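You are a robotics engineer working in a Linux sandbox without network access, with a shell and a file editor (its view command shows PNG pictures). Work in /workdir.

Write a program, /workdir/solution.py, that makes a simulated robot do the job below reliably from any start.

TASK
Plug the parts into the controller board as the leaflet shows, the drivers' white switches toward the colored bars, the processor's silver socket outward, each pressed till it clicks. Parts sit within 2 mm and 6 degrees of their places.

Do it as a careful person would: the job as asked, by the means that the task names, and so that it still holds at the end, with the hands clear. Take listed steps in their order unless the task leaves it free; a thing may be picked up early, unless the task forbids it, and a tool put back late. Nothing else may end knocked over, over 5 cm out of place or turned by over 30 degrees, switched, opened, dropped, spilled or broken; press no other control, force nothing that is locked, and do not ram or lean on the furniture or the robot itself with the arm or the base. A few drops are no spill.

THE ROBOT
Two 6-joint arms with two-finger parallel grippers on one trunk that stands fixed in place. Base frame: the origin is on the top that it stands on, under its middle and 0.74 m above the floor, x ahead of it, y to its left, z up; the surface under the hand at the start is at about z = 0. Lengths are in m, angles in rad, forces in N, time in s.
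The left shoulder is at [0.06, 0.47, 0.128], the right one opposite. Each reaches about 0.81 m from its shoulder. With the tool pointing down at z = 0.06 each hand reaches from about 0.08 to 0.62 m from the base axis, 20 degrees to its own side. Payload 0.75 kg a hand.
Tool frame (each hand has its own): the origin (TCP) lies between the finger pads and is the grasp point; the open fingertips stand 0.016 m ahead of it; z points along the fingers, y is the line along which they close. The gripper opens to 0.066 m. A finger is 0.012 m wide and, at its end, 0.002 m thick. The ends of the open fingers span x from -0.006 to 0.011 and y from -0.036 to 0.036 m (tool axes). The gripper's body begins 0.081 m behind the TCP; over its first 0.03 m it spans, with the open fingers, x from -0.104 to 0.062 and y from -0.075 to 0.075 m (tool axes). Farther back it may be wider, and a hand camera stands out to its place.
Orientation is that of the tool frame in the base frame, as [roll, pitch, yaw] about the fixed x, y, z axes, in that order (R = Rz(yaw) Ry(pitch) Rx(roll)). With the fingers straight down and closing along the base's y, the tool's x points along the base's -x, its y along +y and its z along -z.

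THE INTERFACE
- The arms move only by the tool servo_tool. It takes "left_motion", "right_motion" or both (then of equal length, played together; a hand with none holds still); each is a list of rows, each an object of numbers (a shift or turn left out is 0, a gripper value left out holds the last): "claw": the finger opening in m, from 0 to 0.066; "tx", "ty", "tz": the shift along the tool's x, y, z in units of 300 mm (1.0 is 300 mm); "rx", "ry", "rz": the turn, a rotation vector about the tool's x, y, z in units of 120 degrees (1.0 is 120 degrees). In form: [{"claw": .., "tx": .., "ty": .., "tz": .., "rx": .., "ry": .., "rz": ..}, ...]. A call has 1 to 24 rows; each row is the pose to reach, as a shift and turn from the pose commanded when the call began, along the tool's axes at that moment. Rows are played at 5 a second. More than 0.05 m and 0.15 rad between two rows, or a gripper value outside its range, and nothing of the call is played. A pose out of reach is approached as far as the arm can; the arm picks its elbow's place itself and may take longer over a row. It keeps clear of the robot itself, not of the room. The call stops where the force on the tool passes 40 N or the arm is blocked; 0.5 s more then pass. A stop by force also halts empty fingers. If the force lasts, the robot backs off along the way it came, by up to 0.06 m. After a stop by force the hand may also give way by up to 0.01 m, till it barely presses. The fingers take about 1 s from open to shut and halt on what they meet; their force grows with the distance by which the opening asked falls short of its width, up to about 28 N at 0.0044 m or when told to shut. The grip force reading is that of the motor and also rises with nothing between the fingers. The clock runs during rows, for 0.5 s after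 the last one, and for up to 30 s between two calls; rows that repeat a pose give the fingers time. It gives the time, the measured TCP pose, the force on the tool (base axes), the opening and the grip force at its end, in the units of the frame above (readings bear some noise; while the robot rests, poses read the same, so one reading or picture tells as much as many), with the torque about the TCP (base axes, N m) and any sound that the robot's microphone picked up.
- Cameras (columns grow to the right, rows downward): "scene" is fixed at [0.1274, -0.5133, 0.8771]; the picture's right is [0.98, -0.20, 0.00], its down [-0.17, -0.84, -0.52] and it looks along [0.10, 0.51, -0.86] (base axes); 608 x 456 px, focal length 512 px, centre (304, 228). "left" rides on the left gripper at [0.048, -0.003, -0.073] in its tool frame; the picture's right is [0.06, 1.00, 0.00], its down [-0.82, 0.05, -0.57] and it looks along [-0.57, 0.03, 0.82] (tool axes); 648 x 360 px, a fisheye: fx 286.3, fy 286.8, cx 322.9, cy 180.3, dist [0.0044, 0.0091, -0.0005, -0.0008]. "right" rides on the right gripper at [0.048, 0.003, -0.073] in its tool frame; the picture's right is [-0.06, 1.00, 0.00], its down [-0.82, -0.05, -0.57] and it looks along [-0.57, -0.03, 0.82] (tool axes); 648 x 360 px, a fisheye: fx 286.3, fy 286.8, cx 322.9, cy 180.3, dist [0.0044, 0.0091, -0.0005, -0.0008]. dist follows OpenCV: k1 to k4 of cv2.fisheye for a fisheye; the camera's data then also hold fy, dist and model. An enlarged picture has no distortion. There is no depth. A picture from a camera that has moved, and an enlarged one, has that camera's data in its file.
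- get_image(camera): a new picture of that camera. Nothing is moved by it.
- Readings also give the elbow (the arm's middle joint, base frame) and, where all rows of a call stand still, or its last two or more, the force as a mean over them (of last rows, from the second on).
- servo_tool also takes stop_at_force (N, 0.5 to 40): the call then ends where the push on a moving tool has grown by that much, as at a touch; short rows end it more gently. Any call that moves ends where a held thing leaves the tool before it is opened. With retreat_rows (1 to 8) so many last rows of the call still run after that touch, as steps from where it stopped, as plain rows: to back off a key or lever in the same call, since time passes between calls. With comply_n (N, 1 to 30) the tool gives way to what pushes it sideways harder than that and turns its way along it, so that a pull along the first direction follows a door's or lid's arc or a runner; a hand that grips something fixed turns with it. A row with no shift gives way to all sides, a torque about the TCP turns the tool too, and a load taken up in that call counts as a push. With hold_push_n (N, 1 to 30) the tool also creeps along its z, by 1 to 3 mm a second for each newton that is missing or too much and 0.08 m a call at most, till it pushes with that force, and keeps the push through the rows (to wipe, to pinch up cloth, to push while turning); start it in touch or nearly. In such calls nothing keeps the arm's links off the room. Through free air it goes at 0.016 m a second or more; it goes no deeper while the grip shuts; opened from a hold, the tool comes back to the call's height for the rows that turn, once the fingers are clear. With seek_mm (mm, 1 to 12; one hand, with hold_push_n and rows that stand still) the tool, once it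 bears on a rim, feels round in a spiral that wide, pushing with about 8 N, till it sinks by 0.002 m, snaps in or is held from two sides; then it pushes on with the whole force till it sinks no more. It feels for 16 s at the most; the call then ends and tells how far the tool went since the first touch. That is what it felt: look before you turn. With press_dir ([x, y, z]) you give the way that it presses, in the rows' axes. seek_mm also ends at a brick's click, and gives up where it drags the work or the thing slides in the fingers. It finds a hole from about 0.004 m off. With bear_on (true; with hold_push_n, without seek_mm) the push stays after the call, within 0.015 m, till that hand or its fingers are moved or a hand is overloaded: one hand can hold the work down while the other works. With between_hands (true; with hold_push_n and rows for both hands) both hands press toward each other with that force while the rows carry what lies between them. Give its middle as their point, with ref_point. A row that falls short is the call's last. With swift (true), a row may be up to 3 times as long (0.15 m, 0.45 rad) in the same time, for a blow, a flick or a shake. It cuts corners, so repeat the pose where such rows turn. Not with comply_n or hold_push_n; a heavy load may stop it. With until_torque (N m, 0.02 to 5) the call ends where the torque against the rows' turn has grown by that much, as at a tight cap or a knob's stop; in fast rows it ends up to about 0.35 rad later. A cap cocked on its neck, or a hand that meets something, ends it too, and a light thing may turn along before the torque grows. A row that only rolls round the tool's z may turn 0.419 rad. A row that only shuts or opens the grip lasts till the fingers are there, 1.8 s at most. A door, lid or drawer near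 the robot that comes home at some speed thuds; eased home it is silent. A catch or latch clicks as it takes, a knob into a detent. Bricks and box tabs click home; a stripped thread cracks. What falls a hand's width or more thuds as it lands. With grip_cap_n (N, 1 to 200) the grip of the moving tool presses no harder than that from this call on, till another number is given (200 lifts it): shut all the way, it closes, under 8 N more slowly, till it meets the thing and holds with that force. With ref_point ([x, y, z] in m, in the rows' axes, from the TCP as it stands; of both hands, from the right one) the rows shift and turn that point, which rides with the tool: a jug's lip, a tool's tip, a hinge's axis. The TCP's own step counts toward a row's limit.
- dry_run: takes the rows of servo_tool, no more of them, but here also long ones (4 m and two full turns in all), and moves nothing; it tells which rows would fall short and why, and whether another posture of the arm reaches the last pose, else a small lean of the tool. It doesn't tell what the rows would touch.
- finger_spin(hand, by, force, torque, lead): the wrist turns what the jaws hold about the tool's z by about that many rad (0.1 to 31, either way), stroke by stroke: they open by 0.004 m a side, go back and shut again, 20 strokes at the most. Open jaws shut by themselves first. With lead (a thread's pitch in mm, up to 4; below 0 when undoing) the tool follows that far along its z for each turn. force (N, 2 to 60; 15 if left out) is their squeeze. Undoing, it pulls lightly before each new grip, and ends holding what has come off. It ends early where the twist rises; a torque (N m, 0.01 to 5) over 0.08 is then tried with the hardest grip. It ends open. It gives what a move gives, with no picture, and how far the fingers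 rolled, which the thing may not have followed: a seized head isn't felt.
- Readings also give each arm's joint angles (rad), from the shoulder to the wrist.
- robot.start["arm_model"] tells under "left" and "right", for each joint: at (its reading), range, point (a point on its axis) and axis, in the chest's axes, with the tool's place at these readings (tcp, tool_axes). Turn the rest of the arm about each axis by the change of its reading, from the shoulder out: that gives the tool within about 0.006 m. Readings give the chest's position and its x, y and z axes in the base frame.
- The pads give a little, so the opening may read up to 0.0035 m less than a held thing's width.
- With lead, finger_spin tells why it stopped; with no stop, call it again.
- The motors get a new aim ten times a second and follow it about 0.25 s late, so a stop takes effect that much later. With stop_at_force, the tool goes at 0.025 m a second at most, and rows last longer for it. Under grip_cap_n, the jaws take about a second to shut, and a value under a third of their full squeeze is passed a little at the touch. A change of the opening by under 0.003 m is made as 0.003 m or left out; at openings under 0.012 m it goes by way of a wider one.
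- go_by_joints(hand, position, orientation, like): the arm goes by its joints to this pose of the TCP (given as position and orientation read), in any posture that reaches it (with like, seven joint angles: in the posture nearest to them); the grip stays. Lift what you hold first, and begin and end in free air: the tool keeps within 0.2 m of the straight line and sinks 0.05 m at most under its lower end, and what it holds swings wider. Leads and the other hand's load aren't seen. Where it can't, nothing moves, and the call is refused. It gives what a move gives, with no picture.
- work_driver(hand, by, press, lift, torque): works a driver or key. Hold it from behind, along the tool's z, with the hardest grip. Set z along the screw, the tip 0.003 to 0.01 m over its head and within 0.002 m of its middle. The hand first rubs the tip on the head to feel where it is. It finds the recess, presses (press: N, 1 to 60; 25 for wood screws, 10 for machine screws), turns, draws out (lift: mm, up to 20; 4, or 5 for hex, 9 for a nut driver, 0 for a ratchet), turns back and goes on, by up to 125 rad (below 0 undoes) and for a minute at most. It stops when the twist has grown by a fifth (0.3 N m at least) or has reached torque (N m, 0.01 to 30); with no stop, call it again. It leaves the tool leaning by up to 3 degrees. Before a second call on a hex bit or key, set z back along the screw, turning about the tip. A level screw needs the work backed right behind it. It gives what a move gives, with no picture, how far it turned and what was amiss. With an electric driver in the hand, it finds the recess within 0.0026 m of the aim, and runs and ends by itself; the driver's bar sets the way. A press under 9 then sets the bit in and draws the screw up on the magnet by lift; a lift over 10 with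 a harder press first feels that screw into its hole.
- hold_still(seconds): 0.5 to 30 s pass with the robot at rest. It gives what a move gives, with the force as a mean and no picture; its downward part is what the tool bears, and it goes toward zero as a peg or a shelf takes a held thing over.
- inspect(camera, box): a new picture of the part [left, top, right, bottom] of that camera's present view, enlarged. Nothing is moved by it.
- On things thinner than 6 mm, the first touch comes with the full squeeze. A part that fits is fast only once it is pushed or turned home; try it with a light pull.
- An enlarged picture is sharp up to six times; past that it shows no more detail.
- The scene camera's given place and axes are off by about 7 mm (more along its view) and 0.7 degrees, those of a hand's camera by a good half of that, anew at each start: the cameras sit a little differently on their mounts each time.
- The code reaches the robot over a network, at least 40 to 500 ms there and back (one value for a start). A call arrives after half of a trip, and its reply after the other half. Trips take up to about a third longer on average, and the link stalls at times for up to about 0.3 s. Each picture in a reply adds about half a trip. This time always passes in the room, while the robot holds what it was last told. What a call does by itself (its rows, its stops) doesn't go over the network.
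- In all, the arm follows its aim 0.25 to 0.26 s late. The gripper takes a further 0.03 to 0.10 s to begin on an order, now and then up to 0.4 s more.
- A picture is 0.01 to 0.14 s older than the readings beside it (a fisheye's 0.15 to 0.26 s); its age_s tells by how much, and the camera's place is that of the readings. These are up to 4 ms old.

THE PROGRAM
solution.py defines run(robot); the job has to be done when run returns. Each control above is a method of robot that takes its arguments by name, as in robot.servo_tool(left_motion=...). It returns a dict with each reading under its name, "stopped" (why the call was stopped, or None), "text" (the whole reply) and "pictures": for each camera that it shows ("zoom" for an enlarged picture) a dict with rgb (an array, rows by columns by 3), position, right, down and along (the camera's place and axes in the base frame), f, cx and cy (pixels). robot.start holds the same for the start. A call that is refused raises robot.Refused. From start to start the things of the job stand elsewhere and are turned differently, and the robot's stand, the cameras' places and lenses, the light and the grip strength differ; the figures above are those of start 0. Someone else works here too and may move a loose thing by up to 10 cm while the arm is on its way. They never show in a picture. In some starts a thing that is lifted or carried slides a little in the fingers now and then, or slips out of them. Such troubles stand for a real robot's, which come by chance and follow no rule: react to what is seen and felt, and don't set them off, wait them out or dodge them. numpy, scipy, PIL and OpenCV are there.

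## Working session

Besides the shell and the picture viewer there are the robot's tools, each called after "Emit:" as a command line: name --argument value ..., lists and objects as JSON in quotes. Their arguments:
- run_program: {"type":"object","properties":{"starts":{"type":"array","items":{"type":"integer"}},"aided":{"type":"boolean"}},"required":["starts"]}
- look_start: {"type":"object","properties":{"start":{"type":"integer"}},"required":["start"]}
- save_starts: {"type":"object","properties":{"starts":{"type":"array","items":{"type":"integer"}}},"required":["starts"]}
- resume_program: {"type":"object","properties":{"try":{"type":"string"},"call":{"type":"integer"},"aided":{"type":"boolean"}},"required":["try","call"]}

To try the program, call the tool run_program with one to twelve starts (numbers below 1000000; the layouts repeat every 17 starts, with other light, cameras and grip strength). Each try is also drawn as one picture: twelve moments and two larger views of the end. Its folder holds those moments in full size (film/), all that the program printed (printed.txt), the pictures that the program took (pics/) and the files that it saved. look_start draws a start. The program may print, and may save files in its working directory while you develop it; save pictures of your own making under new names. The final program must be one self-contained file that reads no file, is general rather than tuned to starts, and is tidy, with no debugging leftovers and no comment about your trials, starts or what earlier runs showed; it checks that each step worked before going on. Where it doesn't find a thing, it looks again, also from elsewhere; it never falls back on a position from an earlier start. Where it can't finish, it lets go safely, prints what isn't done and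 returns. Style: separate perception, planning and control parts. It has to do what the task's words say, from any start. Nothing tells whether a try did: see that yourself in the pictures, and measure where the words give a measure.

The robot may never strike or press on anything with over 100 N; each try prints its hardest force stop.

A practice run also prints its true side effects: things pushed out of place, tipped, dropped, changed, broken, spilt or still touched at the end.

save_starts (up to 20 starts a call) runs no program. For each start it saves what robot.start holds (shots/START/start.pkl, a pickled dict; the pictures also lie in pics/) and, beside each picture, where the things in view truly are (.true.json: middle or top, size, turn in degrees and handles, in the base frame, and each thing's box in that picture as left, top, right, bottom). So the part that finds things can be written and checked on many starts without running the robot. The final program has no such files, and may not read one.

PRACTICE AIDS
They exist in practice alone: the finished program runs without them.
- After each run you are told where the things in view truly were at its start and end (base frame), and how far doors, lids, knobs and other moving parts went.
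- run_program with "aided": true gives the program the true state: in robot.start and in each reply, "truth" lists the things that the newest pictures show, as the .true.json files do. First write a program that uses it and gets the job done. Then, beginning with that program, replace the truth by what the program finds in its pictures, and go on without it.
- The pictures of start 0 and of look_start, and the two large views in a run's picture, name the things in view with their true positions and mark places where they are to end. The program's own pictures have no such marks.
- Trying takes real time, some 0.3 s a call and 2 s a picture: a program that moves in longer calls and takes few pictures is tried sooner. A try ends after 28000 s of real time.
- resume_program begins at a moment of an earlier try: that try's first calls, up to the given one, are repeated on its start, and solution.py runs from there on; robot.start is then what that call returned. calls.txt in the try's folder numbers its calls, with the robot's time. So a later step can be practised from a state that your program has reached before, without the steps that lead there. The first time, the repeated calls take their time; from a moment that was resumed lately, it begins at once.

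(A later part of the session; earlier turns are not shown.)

```bash
cd /workdir && cat src/j_plan.py src/m_arm.py src/n_eyes.py
```

```text
# ======================================================================================
# Planning: which part goes where, by which hand, and along which way
# ======================================================================================

CARRY_HEIGHT = 0.06
SIDES = {"left": 1, "right": -1}


@dataclass(eq=False)
class Move:
    cost: float
    part: Part
    side: str
    grip: Grip
    goal: np.ndarray          # where the part is to be, in the room
    slot: Slot = None         # None: it is set down on the table, to be taken up again in a better way


def tilt_of(placed, upright=1):
    return np.arccos(np.clip(upright * placed[2, 2], -1, 1))


def tilt_cost(tool):
    return (tilt_of(tool, -1) / (20 * DEG)) ** 2


def seats(slot):
    return [slot.seat() @ pose(rotation=about_z(yaw)) for yaw in (0, np.pi)[:1 + slot.kind.symmetric]]


class Planner:
    SET_DOWN_COST = 3.0

    def __init__(self, scene):
        self.scene, self.calibration = scene, scene.calibration

    def room(self, side, tool):
        """How far the arm is from its limits at a pose. The arm also has to stay off its own base and the post."""
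        chain = self.calibration.chains[side]
        wrist, shoulder = (tool[:3, 3] - chain.hand * tool[:3, 2])[:2], chain.shoulder[:2]
        reach = wrist - shoulder
        nearest = shoulder + reach * np.clip(-shoulder @ reach / (reach @ reach), 0, 1)
        if np.linalg.norm(reach) < 0.14 or np.linalg.norm(nearest) < 0.085:
            return -1.0
        return chain.room(self.calibration.angles_for(side, tool))

    def strain(self, side, tool):
        """The cost of working at a pose, coming down on it from above."""
        room = min(self.room(side, tool), self.room(side, shifted(tool, 0.025 * Z)))
        return tilt_cost(tool) + 0.12 / (room + 0.05) if room > 0.06 else np.inf

    def holds(self, kind, placed, heights, among=None):
        """The cost of each (side, grip) with which a hand can hold a part that is at this pose."""
        costs = {}
        for grip, sides in among.items() if among is not None else ((grip, SIDES) for grip in grips_for(kind)):
            tool = placed @ grip.tool
            if tilt_of(tool, -1) < 62 * DEG:
                strains = {(side, grip): self.strain(side, tool) for side in sides}
                if min(strains.values()) < np.inf and heights.admits(tool, grip.opening):
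                    costs.update((hold, cost + grip.cost / 2) for hold, cost in strains.items() if cost < np.inf)
        return costs

    def plugging_holds(self, kind, seat, heights):
        """As `holds`, but a camera that would see the board at a flat angle counts against a hold."""
        def slant(side, grip):
            sight = (seat @ grip.tool)[:3, :3] @ unit(FINGERTIP - self.calibration.mounts[side][:3, 3])
            return np.arccos(-sight[2])
        return {hold: cost + (slant(*hold) / (50 * DEG)) ** 4 for hold, cost in self.holds(kind, seat, heights).items()}

    def next_move(self, slots, shunned=()):
        """The best first move toward filling one of these slots, or None."""
        heights = HeightMap(self.scene)
        parts = [part for part in self.scene.loose if any(slot.kind is part.kind for slot in slots)]
        sources = {part: {hold: cost + 3 * shunned.count((part.kind, *hold)) + 2 * (part.support == 0) for hold, cost
                          in self.holds(part.kind, part.pose, HeightMap(self.scene, part)).items()} for part in parts}
        goals = [(slot, self.scene.board @ seat, self.plugging_holds(slot.kind, self.scene.board @ seat, heights))
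                 for slot in slots for seat in seats(slot)]
        moves = [Move(source[hold] + cost, part, *hold, goal, slot) for part, source in sources.items()
                 for slot, goal, ends in goals if slot.kind is part.kind for hold, cost in ends.items() if hold in source]
        best = min(moves, key=lambda move: move.cost, default=None)
        for part in sorted(parts, key=lambda part: min(sources[part].values(), default=np.inf)):
            ends = {}
            for hold, cost in (entry for slot, _, costs in goals if slot.kind is part.kind for entry in costs.items()):
                ends[hold] = min(cost, ends.get(hold, np.inf))
            least = self.SET_DOWN_COST + min(sources[part].values(), default=np.inf) + min(ends.values(), default=np.inf)
            if least < (best.cost if best else np.inf):
                best = min(filter(None, [best, self._by_way_of_table(part, sources[part], ends)]),
                           key=lambda move: move.cost, default=None)
                if best:
                    break
        return best

    def _by_way_of_table(self, part, starts, ends):
        """The best move that sets a part down so that it can then be plugged in, or at least lies more upright."""
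        kind, heights = part.kind, HeightMap(self.scene, part)
        rests = [kind.usual_rest] + (kind.rests if gap_in_tilt(part.pose, kind.usual_rest) > 100 * DEG else [])
        rests = [rest @ pose(rotation=about_z(yaw)) for rest in rests
                 for yaw in (0, np.pi)[:1 + (kind.symmetric and abs(rest[2, 2]) < 0.99)]]
        spots, moves = self.free_spots(part, heights), []
        for rest in rests:
            first, second = by_grip(starts, rest), by_grip(ends, rest)
            for spot, yaw in itertools.product(spots, range(0, 360, 30)):
                placed = pose(rotation=about_z(yaw * DEG)) @ rest
                placed = shifted(placed, (spot - apply(placed, kind.shape.middle)) * (1, 1, 0))
                there = self.holds(kind, placed, heights, first)
                if there:
                    hold = min(there, key=lambda hold: starts[hold] + there[hold])
                    onward = min((cost + ends[hold] for hold, cost in self.holds(kind, placed, heights, second).items()),
                                 default=30 + 10 * gap_in_tilt(placed, kind.usual_rest))
                    moves.append(Move(self.SET_DOWN_COST + starts[hold] + there[hold] + onward, part, *hold, placed))
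        return min(moves, key=lambda move: move.cost, default=None)

    def free_spots(self, part, heights, count=5):
        """Bare spots with room around them, spread out, and within easy reach of both hands where that can be."""
        grid = self.scene.ground.grid
        free = cv2.distanceTransform(np.uint8(heights.heights[::2, ::2] == 0), cv2.DIST_L2, 3) * Ground.CELL
        reaches = [np.linalg.norm((grid - chain.shoulder)[..., :2], axis=-1) for chain in self.calibration.chains.values()]
        merit = np.minimum(free, 0.06) - np.maximum(*reaches)
        merit[(free < part.kind.shape.radius + 0.016) | (grid[..., 0] < 0.1) | ~self.scene.ground.bare] = -np.inf
        chosen = []
        while len(chosen) < count and merit.max() > -np.inf:
            chosen.append(grid.reshape(-1, 3)[merit.argmax()])
            merit[np.linalg.norm(grid - chosen[-1], axis=-1) < 0.04 * len(chosen)] = -np.inf
        return chosen

    def raised(self, side, tool, height):
        """The pose with the fingertips lifted to a height, drawn toward the shoulder as far as the reach needs."""
        tool = shifted(tool, max(0, height - apply(tool, FINGERTIP)[2]) * Z)
        inward = unit((self.calibration.chains[side].shoulder - tool[:3, 3]) * (1, 1, 0))
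        options = [shifted(tool, inward * pull) for pull in np.arange(0, 0.08, 0.004)]
        return next((option for option in options if self.room(side, option) > 0.05), tool)

    def route(self, side, start, goal, load):
        """Joint angles to pass through between two raised poses, with these points (tool's frame) kept in the clear."""
        chain, heights = self.calibration.chains[side], HeightMap(self.scene)
        points = np.vstack([HAND_BODY, load])
        end = self.calibration.angles_for(side, goal)

        def drawn_in(angles, radius, height):
            middle = chain.angles(pose(chain.shoulder * (1, 1, 0) + (radius, 0, height), POINTING_DOWN))
            return np.r_[angles[0], middle[1:5], angles[5]]

        def clearance(way):
            return min(heights.clearance(apply(self.calibration.tool(side, angles), points), heights.roomy)
                       for a, b in zip([start] + way, way) for angles in np.linspace(a, b, 24))

        ways = [[end]] + [[drawn_in(angles, radius, height) for angles in via] + [end]
                          for radius, height in ((0.46, 0.12), (0.36, 0.16), (0.3, 0.22))
                          for via in ([(start + end) / 2], [start], [end], [start, end])]
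        enough = min(0.004, clearance([start]), heights.clearance(apply(goal, points), heights.roomy)) - 0.001
        return next((way for way in ways if clearance(way) > enough), None) or max(ways, key=clearance)

    def viewpoints(self, point, distance):
        """Poses, each with its side, from which a hand's camera sees a point clear of the fingers. The easiest first."""
        heights, options = HeightMap(self.scene), []
        for (side, chain), lean, yaw in itertools.product(self.calibration.chains.items(), (0, 15, 30), range(0, 360, 45)):
            rotation = about_z(heading(point - chain.shoulder)) @ about_y(-lean * DEG) @ about_z(yaw * DEG) @ POINTING_DOWN
            offset = self.calibration.mounts[side][:3, 3] + distance * unit(np.array([-0.2, 0, 1]))
            tool = pose(point - rotation @ offset, rotation)
            cost = self.strain(side, tool)
            if cost < np.inf and heights.admits(shifted(tool, -0.02 * Z), 0.066):
                options.append((cost, side, tool))
        return [(side, tool) for _, side, tool in sorted(options, key=lambda option: option[0])]


def gap_in_tilt(placed, rest):
    """By how much a part has to be tipped to get from one way of lying to another."""
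    return np.arccos(np.clip(placed[2, :3] @ rest[2, :3], -1, 1))


def by_grip(holds, rest):
    """The sides of the holds that best suit a part in this way of lying, listed under their grips."""
    costs = {hold: cost + tilt_cost(rest @ hold[1].tool) for hold, cost in holds.items()}
    sides = {}
    for side, grip in sorted(costs, key=costs.get)[:30]:
        sides.setdefault(grip, []).append(side)
    return sides


# ======================================================================================
# Control: the arms
# ======================================================================================

class Mishap(Exception):
    """A step did not work out."""


class Dropped(Mishap):
    """The fingers have lost what they held."""


class Link:
    """The robot's controls, with the newest readings and a count of the clicks heard."""

    def __init__(self, robot):
        self.robot, self.readings, self.clicks = robot, robot.start, 0

    def call(self, name, **arguments):
        reply = getattr(self.robot, name)(**arguments)
        if "left_position" in reply:
            self.readings = reply
        self.clicks += any(sound in str(reply.get("heard")) for sound in ("snap", "click"))
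        return reply

    def tool_reading(self, side):
        rotation = Rotation.from_euler("xyz", self.readings[f"{side}_orientation"]).as_matrix()
        return pose(self.readings[f"{side}_position"], rotation)


class Arm:
    """Brings a tool to true poses. The joints are springs with friction, so the command has to lead them."""

    SPRING = np.array([50, 320, 280, 37, 37, 20])
    FRICTION = np.array([4, 12, 5, 1.5, 1.5, 8]) * 1e-3
    LEARNING = np.array([0.7, 0.7, 0.5, 0.5, 0.4, 0.7])
    STILL = np.array([0.3, 0.2, 1.5, 2, 2, 3]) * 1e-3
    SAG_WEIGHT = 8.0
    FINE = [1, 3, 4]

    def __init__(self, link, calibration, side):
        self.link, self.calibration, self.side = link, calibration, side
        self.chain = calibration.chains[side]
        self.bias = np.zeros(6)
        self.held_width = None
        self.command = link.tool_reading(side)

    @property
    def width(self):
        return self.link.readings[f"{self.side}_width"]

    @property
    def angles(self):
        return self.chain.angles(self.link.tool_reading(self.side))

    @property
    def tool(self):
        return self.calibration.tool(self.side, self.angles)

    def anchor(self):
        """Commands the present pose outright, since rows count from a command that cannot be read."""
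        readings = self.link.readings
        self.command = self.link.tool_reading(self.side)
        self.link.call("go_by_joints", hand=self.side, position=list(readings[f"{self.side}_position"]),
                       orientation=list(readings[f"{self.side}_orientation"]), like=list(readings[f"{self.side}_joint angles"]))

    def _play(self, poses, claw=None):
        for first in range(0, len(poses), 24):
            rows = []
            for goal in poses[first:first + 24]:
                step = inverse(self.command) @ goal
                values = np.r_[step[:3, 3] / 0.3, turn_vector(step[:3, :3]) / (120 * DEG)]
                rows.append(dict(zip(("tx", "ty", "tz", "rx", "ry", "rz"), values.tolist())))
                if claw is not None:
                    rows[-1]["claw"] = float(claw)
            stopped = self.link.call("servo_tool", **{f"{self.side}_motion": rows})["stopped"]
            self.command = self.link.tool_reading(self.side) if stopped else goal
            if self.held_width and self.width < max(self.held_width - 0.0045, 0.001):
                raise Dropped("the part slipped out of the fingers")
            if stopped:
                raise Mishap(f"the {self.side} arm was stopped: {stopped}")

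    def _run_through(self, aims, stride, rest, claw=None):
        """Plays straight lines in the joints from the command through these angles, then rests for some rows."""
        poses, start = [], self.chain.angles(self.command)
        for end in aims:
            line = [self.chain.forward(angles) for angles in np.linspace(start, end, 9)]
            length = max(max(distance, angle / 3) for distance, angle in map(gap, line, line[1:]))
            poses += [self.chain.forward(angles) for angles in np.linspace(start, end, int(8 * length / stride) + 2)[1:]]
            start = end
        self._play(poses + poses[-1:] * rest, claw)

    def _aim(self, angles, way):
        """The command under which the joints come to rest at these angles, each moving in its given way."""
        sag = self.SAG_WEIGHT * self.chain.jacobian(angles)[2] * (0, 1, 1, 0, 0, 0) / self.SPRING
        return np.clip(angles + sag + self.bias + way * self.FRICTION, self.chain.LOW - 0.02, self.chain.HIGH + 0.02)

    def travel(self, waypoints, claw=None, stride=0.03):
        """A long move through joint angles, which ends within a few millimetres."""
        way = np.sign(waypoints[-1] - ([self.angles] + waypoints)[-2])
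        self._run_through([self._aim(angles, 0) for angles in waypoints[:-1]] + [self._aim(waypoints[-1], way)], stride, 3, claw)

    def step(self, tool, in_touch=False):
        """A short move. What it misses by in free air is learnt for the next one."""
        goal = self.calibration.angles_for(self.side, tool)
        way = np.sign(goal - self.angles) * (np.abs(goal - self.angles) > self.STILL)
        self._run_through([np.where(way, self._aim(goal, way), self.chain.angles(self.command))], 0.006, 3)
        if not in_touch:
            self.bias = np.clip(self.bias + self.LEARNING * np.abs(way) * np.clip(goal - self.angles, -0.015, 0.015), -0.03, 0.03)

    def settle(self, tool, tolerance, tries=5):
        for _ in range(tries):
            self.step(tool)
            if gap(self.tool, tool)[0] < tolerance:
                return True
        return False

    def push(self, tool, point, force):
        """Leans on the joints' springs so that, at this pose, a point on the tool exerts a force."""
        goal = self.calibration.angles_for(self.side, tool)
        slopes = carried(self.chain.jacobian(goal + self.calibration.offsets[self.side]), point - tool[:3, 3])
        lead = slopes[:3].T @ force / self.SPRING
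        self._run_through([self._aim(goal, np.clip(lead / self.FRICTION, -1, 1)) + lead], 0.002, 2)

    def fine_turns(self, point, shift):
        """Turns of the shoulder and the wrist that shift a point on the tool. The other joints stick too much for fine work."""
        slopes = carried(self.chain.jacobian(self.angles + self.calibration.offsets[self.side]), point - self.tool[:3, 3])[:3]
        turns = np.zeros(6)
        turns[self.FINE] = np.linalg.solve(slopes[:, self.FINE].T @ slopes[:, self.FINE] + 1e-4 * np.eye(3), slopes[:, self.FINE].T @ shift)
        return turns

    def dab(self, angles, point, lift, depth):
        """Lifts a point on the tool above where these angles put it, and comes down to press lightly there."""
        up, way = self.fine_turns(point, Z), np.eye(6)[1]
        top, bottom = (self._aim(angles + height * up, np.sign(height) * way) for height in (lift, -depth))
        line = np.vstack([np.linspace(self.chain.angles(self.command), top, 3)[1:], np.linspace(top, bottom, 5), bottom])
        self._play([self.chain.forward(aim) for aim in line])

    def relax(self):
        self._run_through([self._aim(self.angles, 0)], 0.004, 2)

    def grasp(self, width):
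        """Shuts the fingers. Tells whether they hold something of this width."""
        self._play([self.command] * 4, 0.0)
        self.held_width = width if -0.0036 < self.width - width < 0.002 else None
        return self.held_width is not None

    def open(self, opening):
        self.held_width = None
        self._play([self.command] * 3, opening)


# ======================================================================================
# Control: looking
# ======================================================================================

class Eyes:
    """Takes the hands' pictures and keeps the calibration and the scene up to date with them."""

    GOOD_BOARD_FIT, SURE_BOARD_FIT = 0.57, 0.7

    def __init__(self, link):
        self.link, start = link, link.readings
        self.lenses = {side: Picture(start["pictures"][side]) for side in SIDES}
        chains = {side: Chain(start["arm_model"][side], np.array(start["chest position"])) for side in SIDES}
        mounts = {side: inverse(link.tool_reading(side)) @ self.lenses[side].stated_pose for side in SIDES}
        self.calibration = Calibration(chains, mounts)
        self.scene = Scene(self.calibration)
        self.gains = {side: np.ones(3) for side in SIDES}
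        for side in SIDES:
            self._learn_mount(side)

    def _learn_mount(self, side):
        """Places a camera on its hand by where it shows the open fingers."""
        stated, model = inverse(self.calibration.mounts[side]), fingers(self.link.readings[f"{side}_width"])
        fits = [fit_pose(self.lenses[side], model, shifted(stated, np.array([across, down, 0]) * MM), 10,
                         stiffness(0.005, 0.4 * DEG), backdrop=TABLE_COLOUR) for across in (-4, 0, 4) for down in (-5, 0, 5)]
        self.calibration.learn(side, None, best_of(*fits), "fingers")

    def view_of(self, side, picture):
        gain = table_gain(picture)
        self.gains[side] = self.gains[side] if gain is None else gain
        angles = self.calibration.chains[side].angles(self.link.tool_reading(side))
        return View(self.calibration, side, angles, self.link.readings[f"{side}_width"], picture, self.gains[side])

    def _zoom(self, side, corners):
        lens = self.lenses[side]
        corners = np.clip(corners, 0, (lens.width, lens.height)).astype(int)
        reply = self.link.call("inspect", camera=side, box=corners.ravel().tolist())
        return self.view_of(side, Picture(reply["pictures"]["zoom"]))

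    def wide(self, side):
        """The upper middle of the fisheye's view, which the fingers leave free."""
        lens = self.lenses[side]
        return self._zoom(side, np.array([[0.25, 0], [0.75, 0.5]]) * (lens.width, lens.height))

    def close(self, side, point, radius):
        angles = self.calibration.chains[side].angles(self.link.tool_reading(side))
        seen, lens = apply(inverse(self.calibration.camera(side, angles)), point), self.lenses[side]
        half = min(radius / np.linalg.norm(seen) * lens.focal[0], 150)
        middle = np.clip(lens.project(seen), 40, (lens.width - 40, lens.height - 40))
        return self._zoom(side, np.array([middle - half, middle + half]))

    def find_board(self, view, around):
        """Searches a picture for the board, widely about a point, and places it roughly. Tells whether it is there."""
        fit = search_board(view, around, 0.2, np.arange(0, 360, 6) * DEG)
        if not self._bears_out(fit, 800):
            return False
        if self.scene.board is None:
            self.calibration.board = levelled(view.camera @ fit.pose, np.eye(4))
        rough = Fit(fit.pose, fit.support, fit.count, stiffness(0.005, 2.5 * DEG))
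        self.calibration.learn(view.side, view.angles, rough, "board")
        return True

    def see_board(self, view, solids=()):
        """The board's fit to a picture, or None."""
        board = self.scene.board
        solids = self.scene.placed_solids() + [part.solid for part in self.scene.loose] + list(solids)
        fit = fit_board(view, board, 0.003, solids)
        if fit.count > 150 and fit.support < self.SURE_BOARD_FIT:
            fit = best_of(fit, fit_board(view, board, 0.008, solids))
        if fit.count > 800 and fit.support < self.SURE_BOARD_FIT:
            yaws = heading(board[:, 0]) + np.arange(-9, 10, 3) * DEG
            fit = best_of(fit, search_board(view, board[:3, 3], 0.06, yaws, solids))
        sure = fit.support > self.SURE_BOARD_FIT and fit.count > 800
        if not sure and (not self._bears_out(fit) or self.calibration.surprise(view.side, view.angles, fit) > 40):
            return None
        self.calibration.learn(view.side, view.angles, fit, "board")
        return fit

    def _bears_out(self, fit, least_count=150):
        return fit.support > self.GOOD_BOARD_FIT and fit.count > least_count

    def see_held(self, view, kind, held):
        """The fit of a part that was at this pose in the tool, or None. It may have slid or turned between the pads."""
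        to_camera = inverse(self.calibration.mounts[view.side])
        reach = np.clip(view.pixels_for(0.0015, apply(view.camera @ to_camera @ held, kind.shape.middle)), 6, 20)
        slides = [(x * MM, 0, z * MM, 0, angle * DEG, 0) for x in (0, -3, 3) for z in (0, 3, 6) for angle in (0, -12, 12)]
        fits = []
        for slide in slides:
            guess = pose(FINGERTIP + slide[:3], turn(slide[3:])) @ shifted(held, -FINGERTIP)
            fits.append(fit_pose(view.picture, kind.shape, to_camera @ guess, reach, stiffness(0.003, 0.1), view.occluders()))
            if fits[0].support > 0.6:
                break
        best = best_of(*fits)
        return best if best.support > 0.5 else None

    def survey(self, side, any_way_up=False):
        view = self.wide(side)
        self.see_board(view)
        self.scene.take_in(view, any_way_up)
        return view
```

```bash
cd /workdir && cat src/p_job.py exp/lab.py exp/rec.py exp/main.py exp/lib.py exp/lg.py exp/notes.py exp/tr.py
```

```text
# ======================================================================================
# Control: the job
# ======================================================================================

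def hand_pose(sign, x, y, z, yaw=0, lean_back=0):
    """A pose of the left hand (sign 1), or its mirror image for the right one (sign -1)."""
    return pose((x, sign * y, z), about_z(sign * yaw * DEG) @ about_y(lean_back * DEG) @ POINTING_DOWN)


PARKED = (0.3, 0.47, 0.22)
SURVEY = [(0.22, 0.22, 0.24, 0, 20), (0.18, 0.18, 0.24, 90, 20), (0.26, 0.3, 0.24, 90, -10), (0.42, 0.42, 0.24, 0, 0),
          (0.42, 0.26, 0.24, 0, -10), (0.34, 0.06, 0.24, 0, 0)]
FEELING = [(0, 0)] * 3 + [(radius * np.cos(angle), radius * np.sin(angle)) for radius in (0.6, 1.1)
                          for angle in np.array([0, 180, 90, 270, 45, 225, 135, 315]) * DEG]


class Job:
    def __init__(self, robot):
        self.link = Link(robot)
        self.eyes = Eyes(self.link)
        self.scene, self.calibration = self.eyes.scene, self.eyes.calibration
        self.planner = Planner(self.scene)
        self.arms = {side: Arm(self.link, self.calibration, side) for side in SIDES}
        self.working = None

    # ---- getting about ----

    def go_straight(self, arm, *tools, claw=None, stride=0.03):
        arm.travel([self.calibration.angles_for(arm.side, tool) for tool in tools], claw, stride)

    def go_over(self, arm, tool, height, load=(), claw=None):
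        """Lifts the hand clear and brings it round to a pose, with the fingertips at least this high."""
        points = np.vstack([finger_points(0.04), *load])
        lifted = [shifted(arm.tool, 0.02 * Z)] * int(apply(arm.tool, FINGERTIP)[2] < height - 0.02)
        lifted = [self.planner.raised(arm.side, step, 0) for step in lifted] + [self.planner.raised(arm.side, arm.tool, height)]
        way = [self.calibration.angles_for(arm.side, step) for step in lifted]
        way += self.planner.route(arm.side, way[-1], self.planner.raised(arm.side, tool, height), points)
        arm.travel(way + [self.calibration.angles_for(arm.side, self.planner.raised(arm.side, tool, 0))], claw)

    def take_arm(self, side):
        """Parks the other arm and gives this one."""
        if self.working not in (None, side):
            self.go_over(self.arms[self.working], hand_pose(SIDES[self.working], *PARKED), CARRY_HEIGHT)
        self.working = side
        return self.arms[side]

    # ---- getting to know the table ----

    def survey(self):
        between_hands = np.mean([arm.tool[:3, 3] for arm in self.arms.values()], axis=0)
        for side in SIDES:
            self.eyes.find_board(self.eyes.view_of(side, self.eyes.lenses[side]), between_hands)
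        for side, arm in self.arms.items():
            arm.anchor()
            self.go_straight(arm, hand_pose(SIDES[side], *PARKED), stride=0.04)
        views = []
        for side, arm in self.arms.items():
            for place in SURVEY:
                self.go_straight(arm, hand_pose(SIDES[side], *place), stride=0.04)
                views.append(self.eyes.wide(side))
                if self.scene.board is None:
                    self.eyes.find_board(views[-1], views[-1].aim_point(0))
                else:
                    self.eyes.see_board(views[-1])
            if self.scene.board is None:
                raise Mishap("the board was not found")
            x, y = np.clip(self.scene.board[:2, 3] * (1, SIDES[side]), (0.3, 0.04), (0.36, 0.1))
            for yaw, lean_back in ((-80, 0), (75, -15)):
                self.go_straight(arm, hand_pose(SIDES[side], x, y, 0.13, yaw, lean_back), stride=0.04)
                self.eyes.see_board(self.eyes.wide(side))
            self.go_straight(arm, hand_pose(SIDES[side], *PARKED), stride=0.04)
        for view in views:
            self.scene.take_in(view)

    # ---- one move ----

    def pick(self, arm, move):
        """Takes up a part. Gives its pose in the tool, or None if it no longer lies as was planned for."""
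        part, grip, planned = move.part, move.grip, move.part.pose
        hover = self.planner.raised(arm.side, planned @ grip.tool, max(0.045, apply(planned @ grip.tool, FINGERTIP)[2] + 0.03))
        self.go_over(arm, hover, CARRY_HEIGHT, claw=grip.opening)
        view = self.eyes.survey(arm.side)
        distance, angle = gap(planned, part.pose)
        if part not in self.scene.loose or distance > 0.012 or angle > 10 * DEG:
            return None
        if not HeightMap(self.scene, part).admits(shifted(part.pose @ grip.tool, MM * Z), grip.opening - 2 * MM):
            return None
        fit = fit_resting(view, part.kind, part.pose, self.scene.solids(without=part))
        lying = shifted(part.pose, (view.camera @ fit.pose)[:3, 3] - part.pose[:3, 3])
        goal = lying @ grip.tool
        note(what="pick", kind=part.kind.name, sup=fit.support, d=step_between(planned, view.camera @ fit.pose))
        self.go_straight(arm, self.planner.raised(arm.side, shifted(goal, 0.022 * Z), 0))
        for height in (0.012, 0.004):
            arm.step(shifted(goal, height * Z))
            note(what="down", d=step_between(shifted(goal, height * Z), arm.tool))
        arm.settle(goal, 0.9 * MM, 3)
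        note(what="atgrip", d=step_between(goal, arm.tool), bias=arm.bias * 1e3)
        if not arm.grasp(grip.width):
            raise Mishap(f"the {part.kind.name} was not gripped")
        self.scene.loose.remove(part)
        held = inverse(arm.tool) @ lying
        return shifted(held, -apply(held, apply(grip.tool, FINGERTIP))[1] * Y)

    def carry(self, arm, kind, held, placed):
        corners = apply(held, kind.shape.corners)
        hanging = apply(arm.tool, FINGERTIP)[2] - apply(arm.tool, corners)[:, 2].min()
        self.go_over(arm, placed @ inverse(held), CARRY_HEIGHT + hanging, [corners])

    def look_at_held(self, arm, kind, held, with_board):
        """The part's pose in the tool, and the board's pose as the same picture shows it."""
        view = self.eyes.close(arm.side, apply(arm.tool @ held, kind.shape.middle * (1, 1, 0.5)), kind.shape.radius + 0.022)
        part = self.eyes.see_held(view, kind, held)
        if part is None:
            raise Mishap(f"the {kind.name} does not show in the fingers")
        board = self.eyes.see_board(view, [(kind.shape, view.camera @ part.pose)]) if with_board else None
        now = self.calibration.mounts[arm.side] @ part.pose
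        note(what="held", sup=part.support, d=step_between(held, now), bsup=board.support if board else 0, width=arm.width,
             b=step_between(self.scene.board, view.camera @ board.pose) if board else np.zeros(6))
        return now, view.camera @ board.pose if board else self.scene.board

    def set_down(self, arm, move, held):
        kind = move.part.kind
        self.carry(arm, kind, held, shifted(move.goal, 0.016 * Z))
        held, _ = self.look_at_held(arm, kind, held, with_board=False)
        for height in (0.008, 0.003):
            arm.step(shifted(move.goal, height * Z) @ inverse(held))
        arm.step(shifted(move.goal, -0.0015 * Z) @ inverse(held), in_touch=True)
        note(what="setdown", d=step_between(move.goal, arm.tool @ held))
        arm.relax()
        self.scene.loose.append(Part(kind, levelled(arm.tool @ held, move.goal)))
        arm.open(move.grip.opening)

    def plug(self, arm, move, held):
        slot, kind = move.slot, move.slot.kind
        seat = min(seats(slot), key=lambda seat: gap(self.scene.board @ seat, move.goal)[1])
        self.carry(arm, kind, held, shifted(move.goal, (kind.stroke + 0.014) * Z))
        held, board = self.look_at_held(arm, kind, held, with_board=True)

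        def tool_at(height, offset=(0, 0)):
            return board @ shifted(seat, np.r_[offset, kind.stroke / MM + height] * MM) @ inverse(held)

        def error(what=None):
            miss = step_between(seat, inverse(board) @ arm.tool @ held)
            if what:
                note(what=what, d=miss - np.r_[0, 0, kind.stroke, 0, 0, 0], f=np.array(self.link.readings[f"{arm.side}_force"]))
            return miss

        for height in (8, 4.5):
            arm.step(tool_at(height))
            error(f"h{height}")
        held, board = self.look_at_held(arm, kind, held, with_board=True)
        for number in range(3):
            arm.step(tool_at(2.5))
            if np.linalg.norm(error("h2.5")[:2]) < 1.0 * MM:
                break
        clicks = self.link.clicks
        reply = arm.seek(22, 3 * MM)
        error("seek")
        note(what="seektext", stopped=reply["stopped"], heard=reply.get("heard"), text=reply["text"][:260], w=arm.width)
        arm.anchor()
        error("anchor")
        if self.link.clicks == clicks:
            held, board = self.look_at_held(arm, kind, held, with_board=True)
            if error("noclick")[2] < kind.stroke - 2 * MM:
                for force in (12, 18, 24, 30):
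                    miss = error()
                    tool = tool_at((miss[2] - kind.stroke) / MM, miss[:2] / MM)
                    arm.push(tool, apply(tool, FINGERTIP), -force * Z)
                    error(f"push{force}")
                    if self.link.clicks > clicks:
                        break
        arm.relax()
        error("relax")
        arm.open(move.grip.opening)
        self.scene.placed[slot] = seat
        if self.link.clicks > clicks:
            self.scene.clicked.add(slot)
        self.go_straight(arm, self.planner.raised(arm.side, shifted(arm.tool, 0.022 * Z), 0), stride=0.012)
        view = self.eyes.close(arm.side, apply(move.goal, kind.shape.middle), kind.shape.radius + 0.025)
        fit = fit_pose(view.picture, kind.shape, inverse(view.camera) @ self.scene.board @ seat, 14, stiffness(0.003, 0.08), view.occluders([(PLAIN_BOARD, self.scene.board)]))
        board = self.eyes.see_board(view)
        note(what="seated", sup=fit.support, click=slot in self.scene.clicked, pecks=number + 1,
             d=step_between(seat, inverse(board.pose) @ fit.pose) if board else np.zeros(6))

    def do(self):
        self.survey()
        note(what="survey", n=len(self.scene.loose))
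        for slots in LEAFLET_STEPS:
            for _ in range(2 * len(slots) + 5):
                open_slots = [slot for slot in slots if slot not in self.scene.placed]
                move = self.planner.next_move(open_slots) if open_slots else None
                if move is None:
                    break
                TAG[0] = move.slot.name if move.slot else "table"
                arm = self.take_arm(move.side)
                note(what="MOVE", kind=move.part.kind.name, side=move.side, at=move.part.middle * 1e3, w=move.grip.width * 1e3,
                     tilt=tilt_of(move.goal @ move.grip.tool, -1) / DEG)
                try:
                    held = self.pick(arm, move)
                    if held is not None:
                        (self.plug if move.slot else self.set_down)(arm, move, held)
                except Mishap as mishap:
                    print(TAG[0], mishap)
                    note(what="MISHAP", text=str(mishap))
                    arm.relax()
                    arm.open(move.grip.opening)
                    arm.anchor()
                    if move.slot:
                        self.scene.placed[move.slot] = move.slot.seat()
        self.take_arm(None) if False else self.go_over(self.arms[self.working], hand_pose(SIDES[self.working], *PARKED), CARRY_HEIGHT)
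        print("not clicked:", [slot.name for slots in LEAFLET_STEPS for slot in slots if slot not in self.scene.clicked])
def lab_plug(self, arm, move, held):
    slot, kind = move.slot, move.slot.kind
    seat = min(seats(slot), key=lambda seat: gap(self.scene.board @ seat, move.goal)[1])
    self.carry(arm, kind, held, shifted(move.goal, (kind.stroke + 0.014) * Z))
    held, board = self.look_at_held(arm, kind, held, with_board=True)
    def tool_at(height, offset=(0, 0)):
        return board @ shifted(seat, np.r_[offset, kind.stroke / MM + height] * MM) @ inverse(held)
    def error(what=None,**kw):
        miss = step_between(seat, inverse(board) @ arm.tool @ held) - np.r_[0, 0, kind.stroke, 0, 0, 0]
        if what: note(what=what, d=miss, f=np.array(self.link.readings[f"{arm.side}_force"]),**kw)
        return miss
    for height in (8, 5, 4):
        arm.step(tool_at(height)); error(f"h{height}")
    rng=np.random.default_rng(1);clicks=self.link.clicks
    radial=board[:3,:3].T@unit((arm.tool[:3,3]-arm.chain.shoulder)*(1,1,0));note(what='radial',r=radial*100)
    N=24 if 'fuse' in kind.name else 16
    for n in range(N+12):
        if n%8==0:
            if n:
                arm.travel([landing+arm.fine_turns(tip,0.005*Z)],stride=0.006)
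            held, board = self.look_at_held(arm, kind, held, with_board=True);error('look')
            tip=apply(tool_at(0)@held,np.zeros(3))
            if n==0: landing=arm.angles+arm.fine_turns(tip,tip-apply(arm.tool@held,np.zeros(3)));count=0
        depth=0.004 if n%2==0 else 0.007
        off=np.zeros(3) if n<8 or n>=N else np.r_[rng.normal(0,0.35,2),0]*MM
        arm.dab(landing+arm.fine_turns(tip,board[:3,:3]@off),tip,0.005,depth)
        miss=error('dab',depth=depth*1e3,off=off*1e4)
        if miss[2]>-2*MM:
            landing=landing-max(0.3,1/(count+1.5))*arm.fine_turns(tip,board[:3,:3]@((miss[:3]-off)*(1,1,0)));count+=1
        elif n>=N: break
        if self.link.clicks>clicks: break
    if miss[2]<-2*MM and self.link.clicks==clicks:
        for force in (6,12,18,24,30,36):
            miss = error()
            tool = tool_at(miss[2] / MM-0.5, miss[:2] / MM)
            arm.push(tool, apply(tool, FINGERTIP), -force * Z)
            error(f"push{force}")
            if self.link.clicks > clicks or not move.grip.central: break
    arm.relax(); arm.open(move.grip.opening)
    self.scene.placed[slot] = seat
    self.go_straight(arm, self.planner.raised(arm.side, shifted(arm.tool, 0.022 * Z), 0), stride=0.012)
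    if self.link.clicks==clicks and kind is PROCESSOR:
        top=apply(self.scene.board@seat,np.array([2,0,11.3])*MM)
        tool=pose(top-arm.tool[:3,:3]@FINGERTIP,arm.tool[:3,:3])
        self.go_straight(arm,shifted(tool,0.03*Z),claw=0.0)
        for h in (0.012,0.006): arm.step(shifted(tool,h*Z));note(what='ftip',d=step_between(tool,arm.tool))
        arm.step(shifted(tool,-0.001*Z),in_touch=True);note(what='ftip',d=step_between(tool,arm.tool))
        for force in (6,12,18,24,30,36):
            arm.push(arm.tool*1 if False else pose(np.r_[tool[:2,3],arm.tool[2,3]],tool[:3,:3]),top,-force*Z)
            note(what='fpush',d=step_between(tool,arm.tool),f=np.array(self.link.readings[f"{arm.side}_force"]))
            if self.link.clicks>clicks: break
        arm.relax();self.go_straight(arm,shifted(tool,0.03*Z),stride=0.012)
    if self.link.clicks > clicks: self.scene.clicked.add(slot)
    self.eyes.close(arm.side, apply(move.goal, kind.shape.middle), kind.shape.radius + 0.025)
Job.plug=lab_plug
LEAFLET_STEPS[:]=[LEAFLET_STEPS[4],LEAFLET_STEPS[1][:1],LEAFLET_STEPS[2][1:2],LEAFLET_STEPS[3],LEAFLET_STEPS[5]]

# ---- development recorder (not part of the final program) ----
import pickle, time
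np.set_printoptions(precision=4,suppress=True,linewidth=200)
LOG=[];TAG=[None]
def _rec(name,kw,r):
    e={k:v for k,v in r.items() if k!='pictures'}
    e['pics']={k:{a:(b if a!='rgb' else cv2.imencode('.png',b)[1]) for a,b in p.items()} for k,p in r.get('pictures',{}).items()}
    e.update(call=name,kw=kw,n=len(LOG),tag=TAG[0]);LOG.append(e)
_call=Link.call
def _logged(self,name,**kw):
    if not LOG: _rec('start',{},self.robot.start)
    r=_call(self,name,**kw);_rec(name,kw,r);return r
Link.call=_logged
def note(**kw): LOG[-1].setdefault('notes',[]).append(kw)
def save_log(): pickle.dump(LOG,open('log.pkl','wb'))
def run(robot):
    try: Job(robot).do()
    finally: save_log()
import glob as _g
exec(''.join(open(f).read() for f in sorted(_g.glob('/workdir/src/*.py'))))
from lg import *
np.set_printoptions(precision=4,suppress=True,linewidth=200)
def overlay(picture,shape,placed,occluders=(),up=1,im=None,backdrop=None):
    e=Edges(picture,shape,placed,3,occluders,backdrop)
    if im is None: im=cv2.resize(picture.rgb,None,fx=up,fy=up,interpolation=cv2.INTER_CUBIC)
    s=np.max(e.strength*np.exp(-0.5*(e.offsets/1.2)**2),axis=1) if len(e.pixels) else []
    for u,k in zip(e.pixels,s): cv2.circle(im,tuple(int(v) for v in np.round(((u+0.5)*up-0.5)*16)),14,(255,255,0) if k>0.3 else (255,0,255),-1,cv2.LINE_AA,4)
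    return im
def rpose(e,h): return pose(e[h+'_position'],Rotation.from_euler('xyz',e[h+'_orientation']).as_matrix())
def with_readings(L):
    last=None
    for e in L:
        if 'left_position' in e: last=e
        e['R']=last
    return L
def fm(v,k=1): return '['+' '.join(f'{x:.{k}f}' for x in v)+']'
def st(s): return fm(s[:3]*1e3)+fm(np.degrees(s[3:]))
import pickle,cv2,numpy as np,glob
def load(n):
    L=pickle.load(open(glob.glob(f'/workdir/runs/{n:03d}_*/log.pkl')[0],'rb'));return L
def pic(e,k=None):
    p=dict(e['pics'][k] if k else list(e['pics'].values())[0]);p['rgb']=cv2.imdecode(p['rgb'],1);return p
def show(ims,cols,scale=1,out='/workdir/tmp/a.png'):
    h=max(i.shape[0] for i in ims); w=max(i.shape[1] for i in ims);rows=(len(ims)+cols-1)//cols
    M=np.zeros((rows*h,cols*w,3),np.uint8)
    for k,i in enumerate(ims): M[k//cols*h:k//cols*h+i.shape[0],k%cols*w:k%cols*w+i.shape[1]]=i
    if scale!=1: M=cv2.resize(M,None,fx=scale,fy=scale,interpolation=cv2.INTER_AREA if scale<1 else cv2.INTER_CUBIC)
    cv2.imwrite(out,M[:,:,::-1])
def scatter(x,y,title='',size=300,line=False):
    im=np.full((size,size,3),255,np.uint8);x=np.asarray(x,float);y=np.asarray(y,float)
    lo=np.array([x.min(),y.min()]);hi=np.array([x.max(),y.max()])+1e-9
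    f=lambda a,b:(int(20+(a-lo[0])/(hi[0]-lo[0])*(size-30)),int(size-20-(b-lo[1])/(hi[1]-lo[1])*(size-45)))
    cv2.line(im,f(0,lo[1]),f(0,hi[1]),(200,200,200));cv2.line(im,f(lo[0],0),f(hi[0],0),(200,200,200))
    for k,(a,b) in enumerate(zip(x,y)):
        cv2.circle(im,f(a,b),2,(200,0,0),-1)
        if line and k: cv2.line(im,f(x[k-1],y[k-1]),f(a,b),(0,0,200))
    cv2.putText(im,f'{title} y {lo[1]:.2f}..{hi[1]:.2f}',(4,14),0,0.45,(0,0,0));cv2.putText(im,f'x {lo[0]:.1f}..{hi[0]:.1f}',(4,size-4),0,0.45,(0,0,0));return im
import sys,pickle,glob,numpy as np
def load(a):
    n,_,s=a.partition(':');return pickle.load(open(sorted(glob.glob(f'/workdir/runs/{int(n):03d}_start{s or "*"}/log.pkl'))[0],'rb'))
def fm(v,k=1): return '['+' '.join(f'{x:.{k}f}' for x in v)+']'
def show(k,v):
    if isinstance(v,np.ndarray):
        if k in('d','b'): return fm(v[:3]*1e3)+fm(np.degrees(v[3:]))
        return fm(v,0)
    return f'{v:.3g}' if isinstance(v,float) else str(v)
if __name__=='__main__':
    L=load(sys.argv[1]);kinds=sys.argv[2].split(',') if len(sys.argv)>2 and sys.argv[2] else None
    lo,hi=map(int,sys.argv[3].split('-')) if len(sys.argv)>3 else (0,99999)
    for e in L:
        if not lo<=e['n']<=hi: continue
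        if e.get('stopped') or (e.get('heard') and not kinds): print(e['n'],'  <<',e.get('heard'),e.get('stopped'))
        for n in e.get('notes',[]):
            if not kinds or n['what'] in kinds: print(e['n'],n['what'],e['tag'] if n['what']=='MOVE' else '',' '.join((f'{k}=' if k!='d' else '')+show(k,v) for k,v in n.items() if k!='what'))
from lg import *
import sys
from notes import load
L=load(sys.argv[1]);name=sys.argv[2];lo,hi=map(int,sys.argv[3].split('-'));seen=set()
for e in L[lo:hi+1]:
    for x in e.get('truth') or []:
        k=(tuple(x['centre']),x['yaw'],x['tilt'])
        if name in x['name'] and k not in seen: seen.add(k);print(e['n'],e['call'],e['tag'],k)
```

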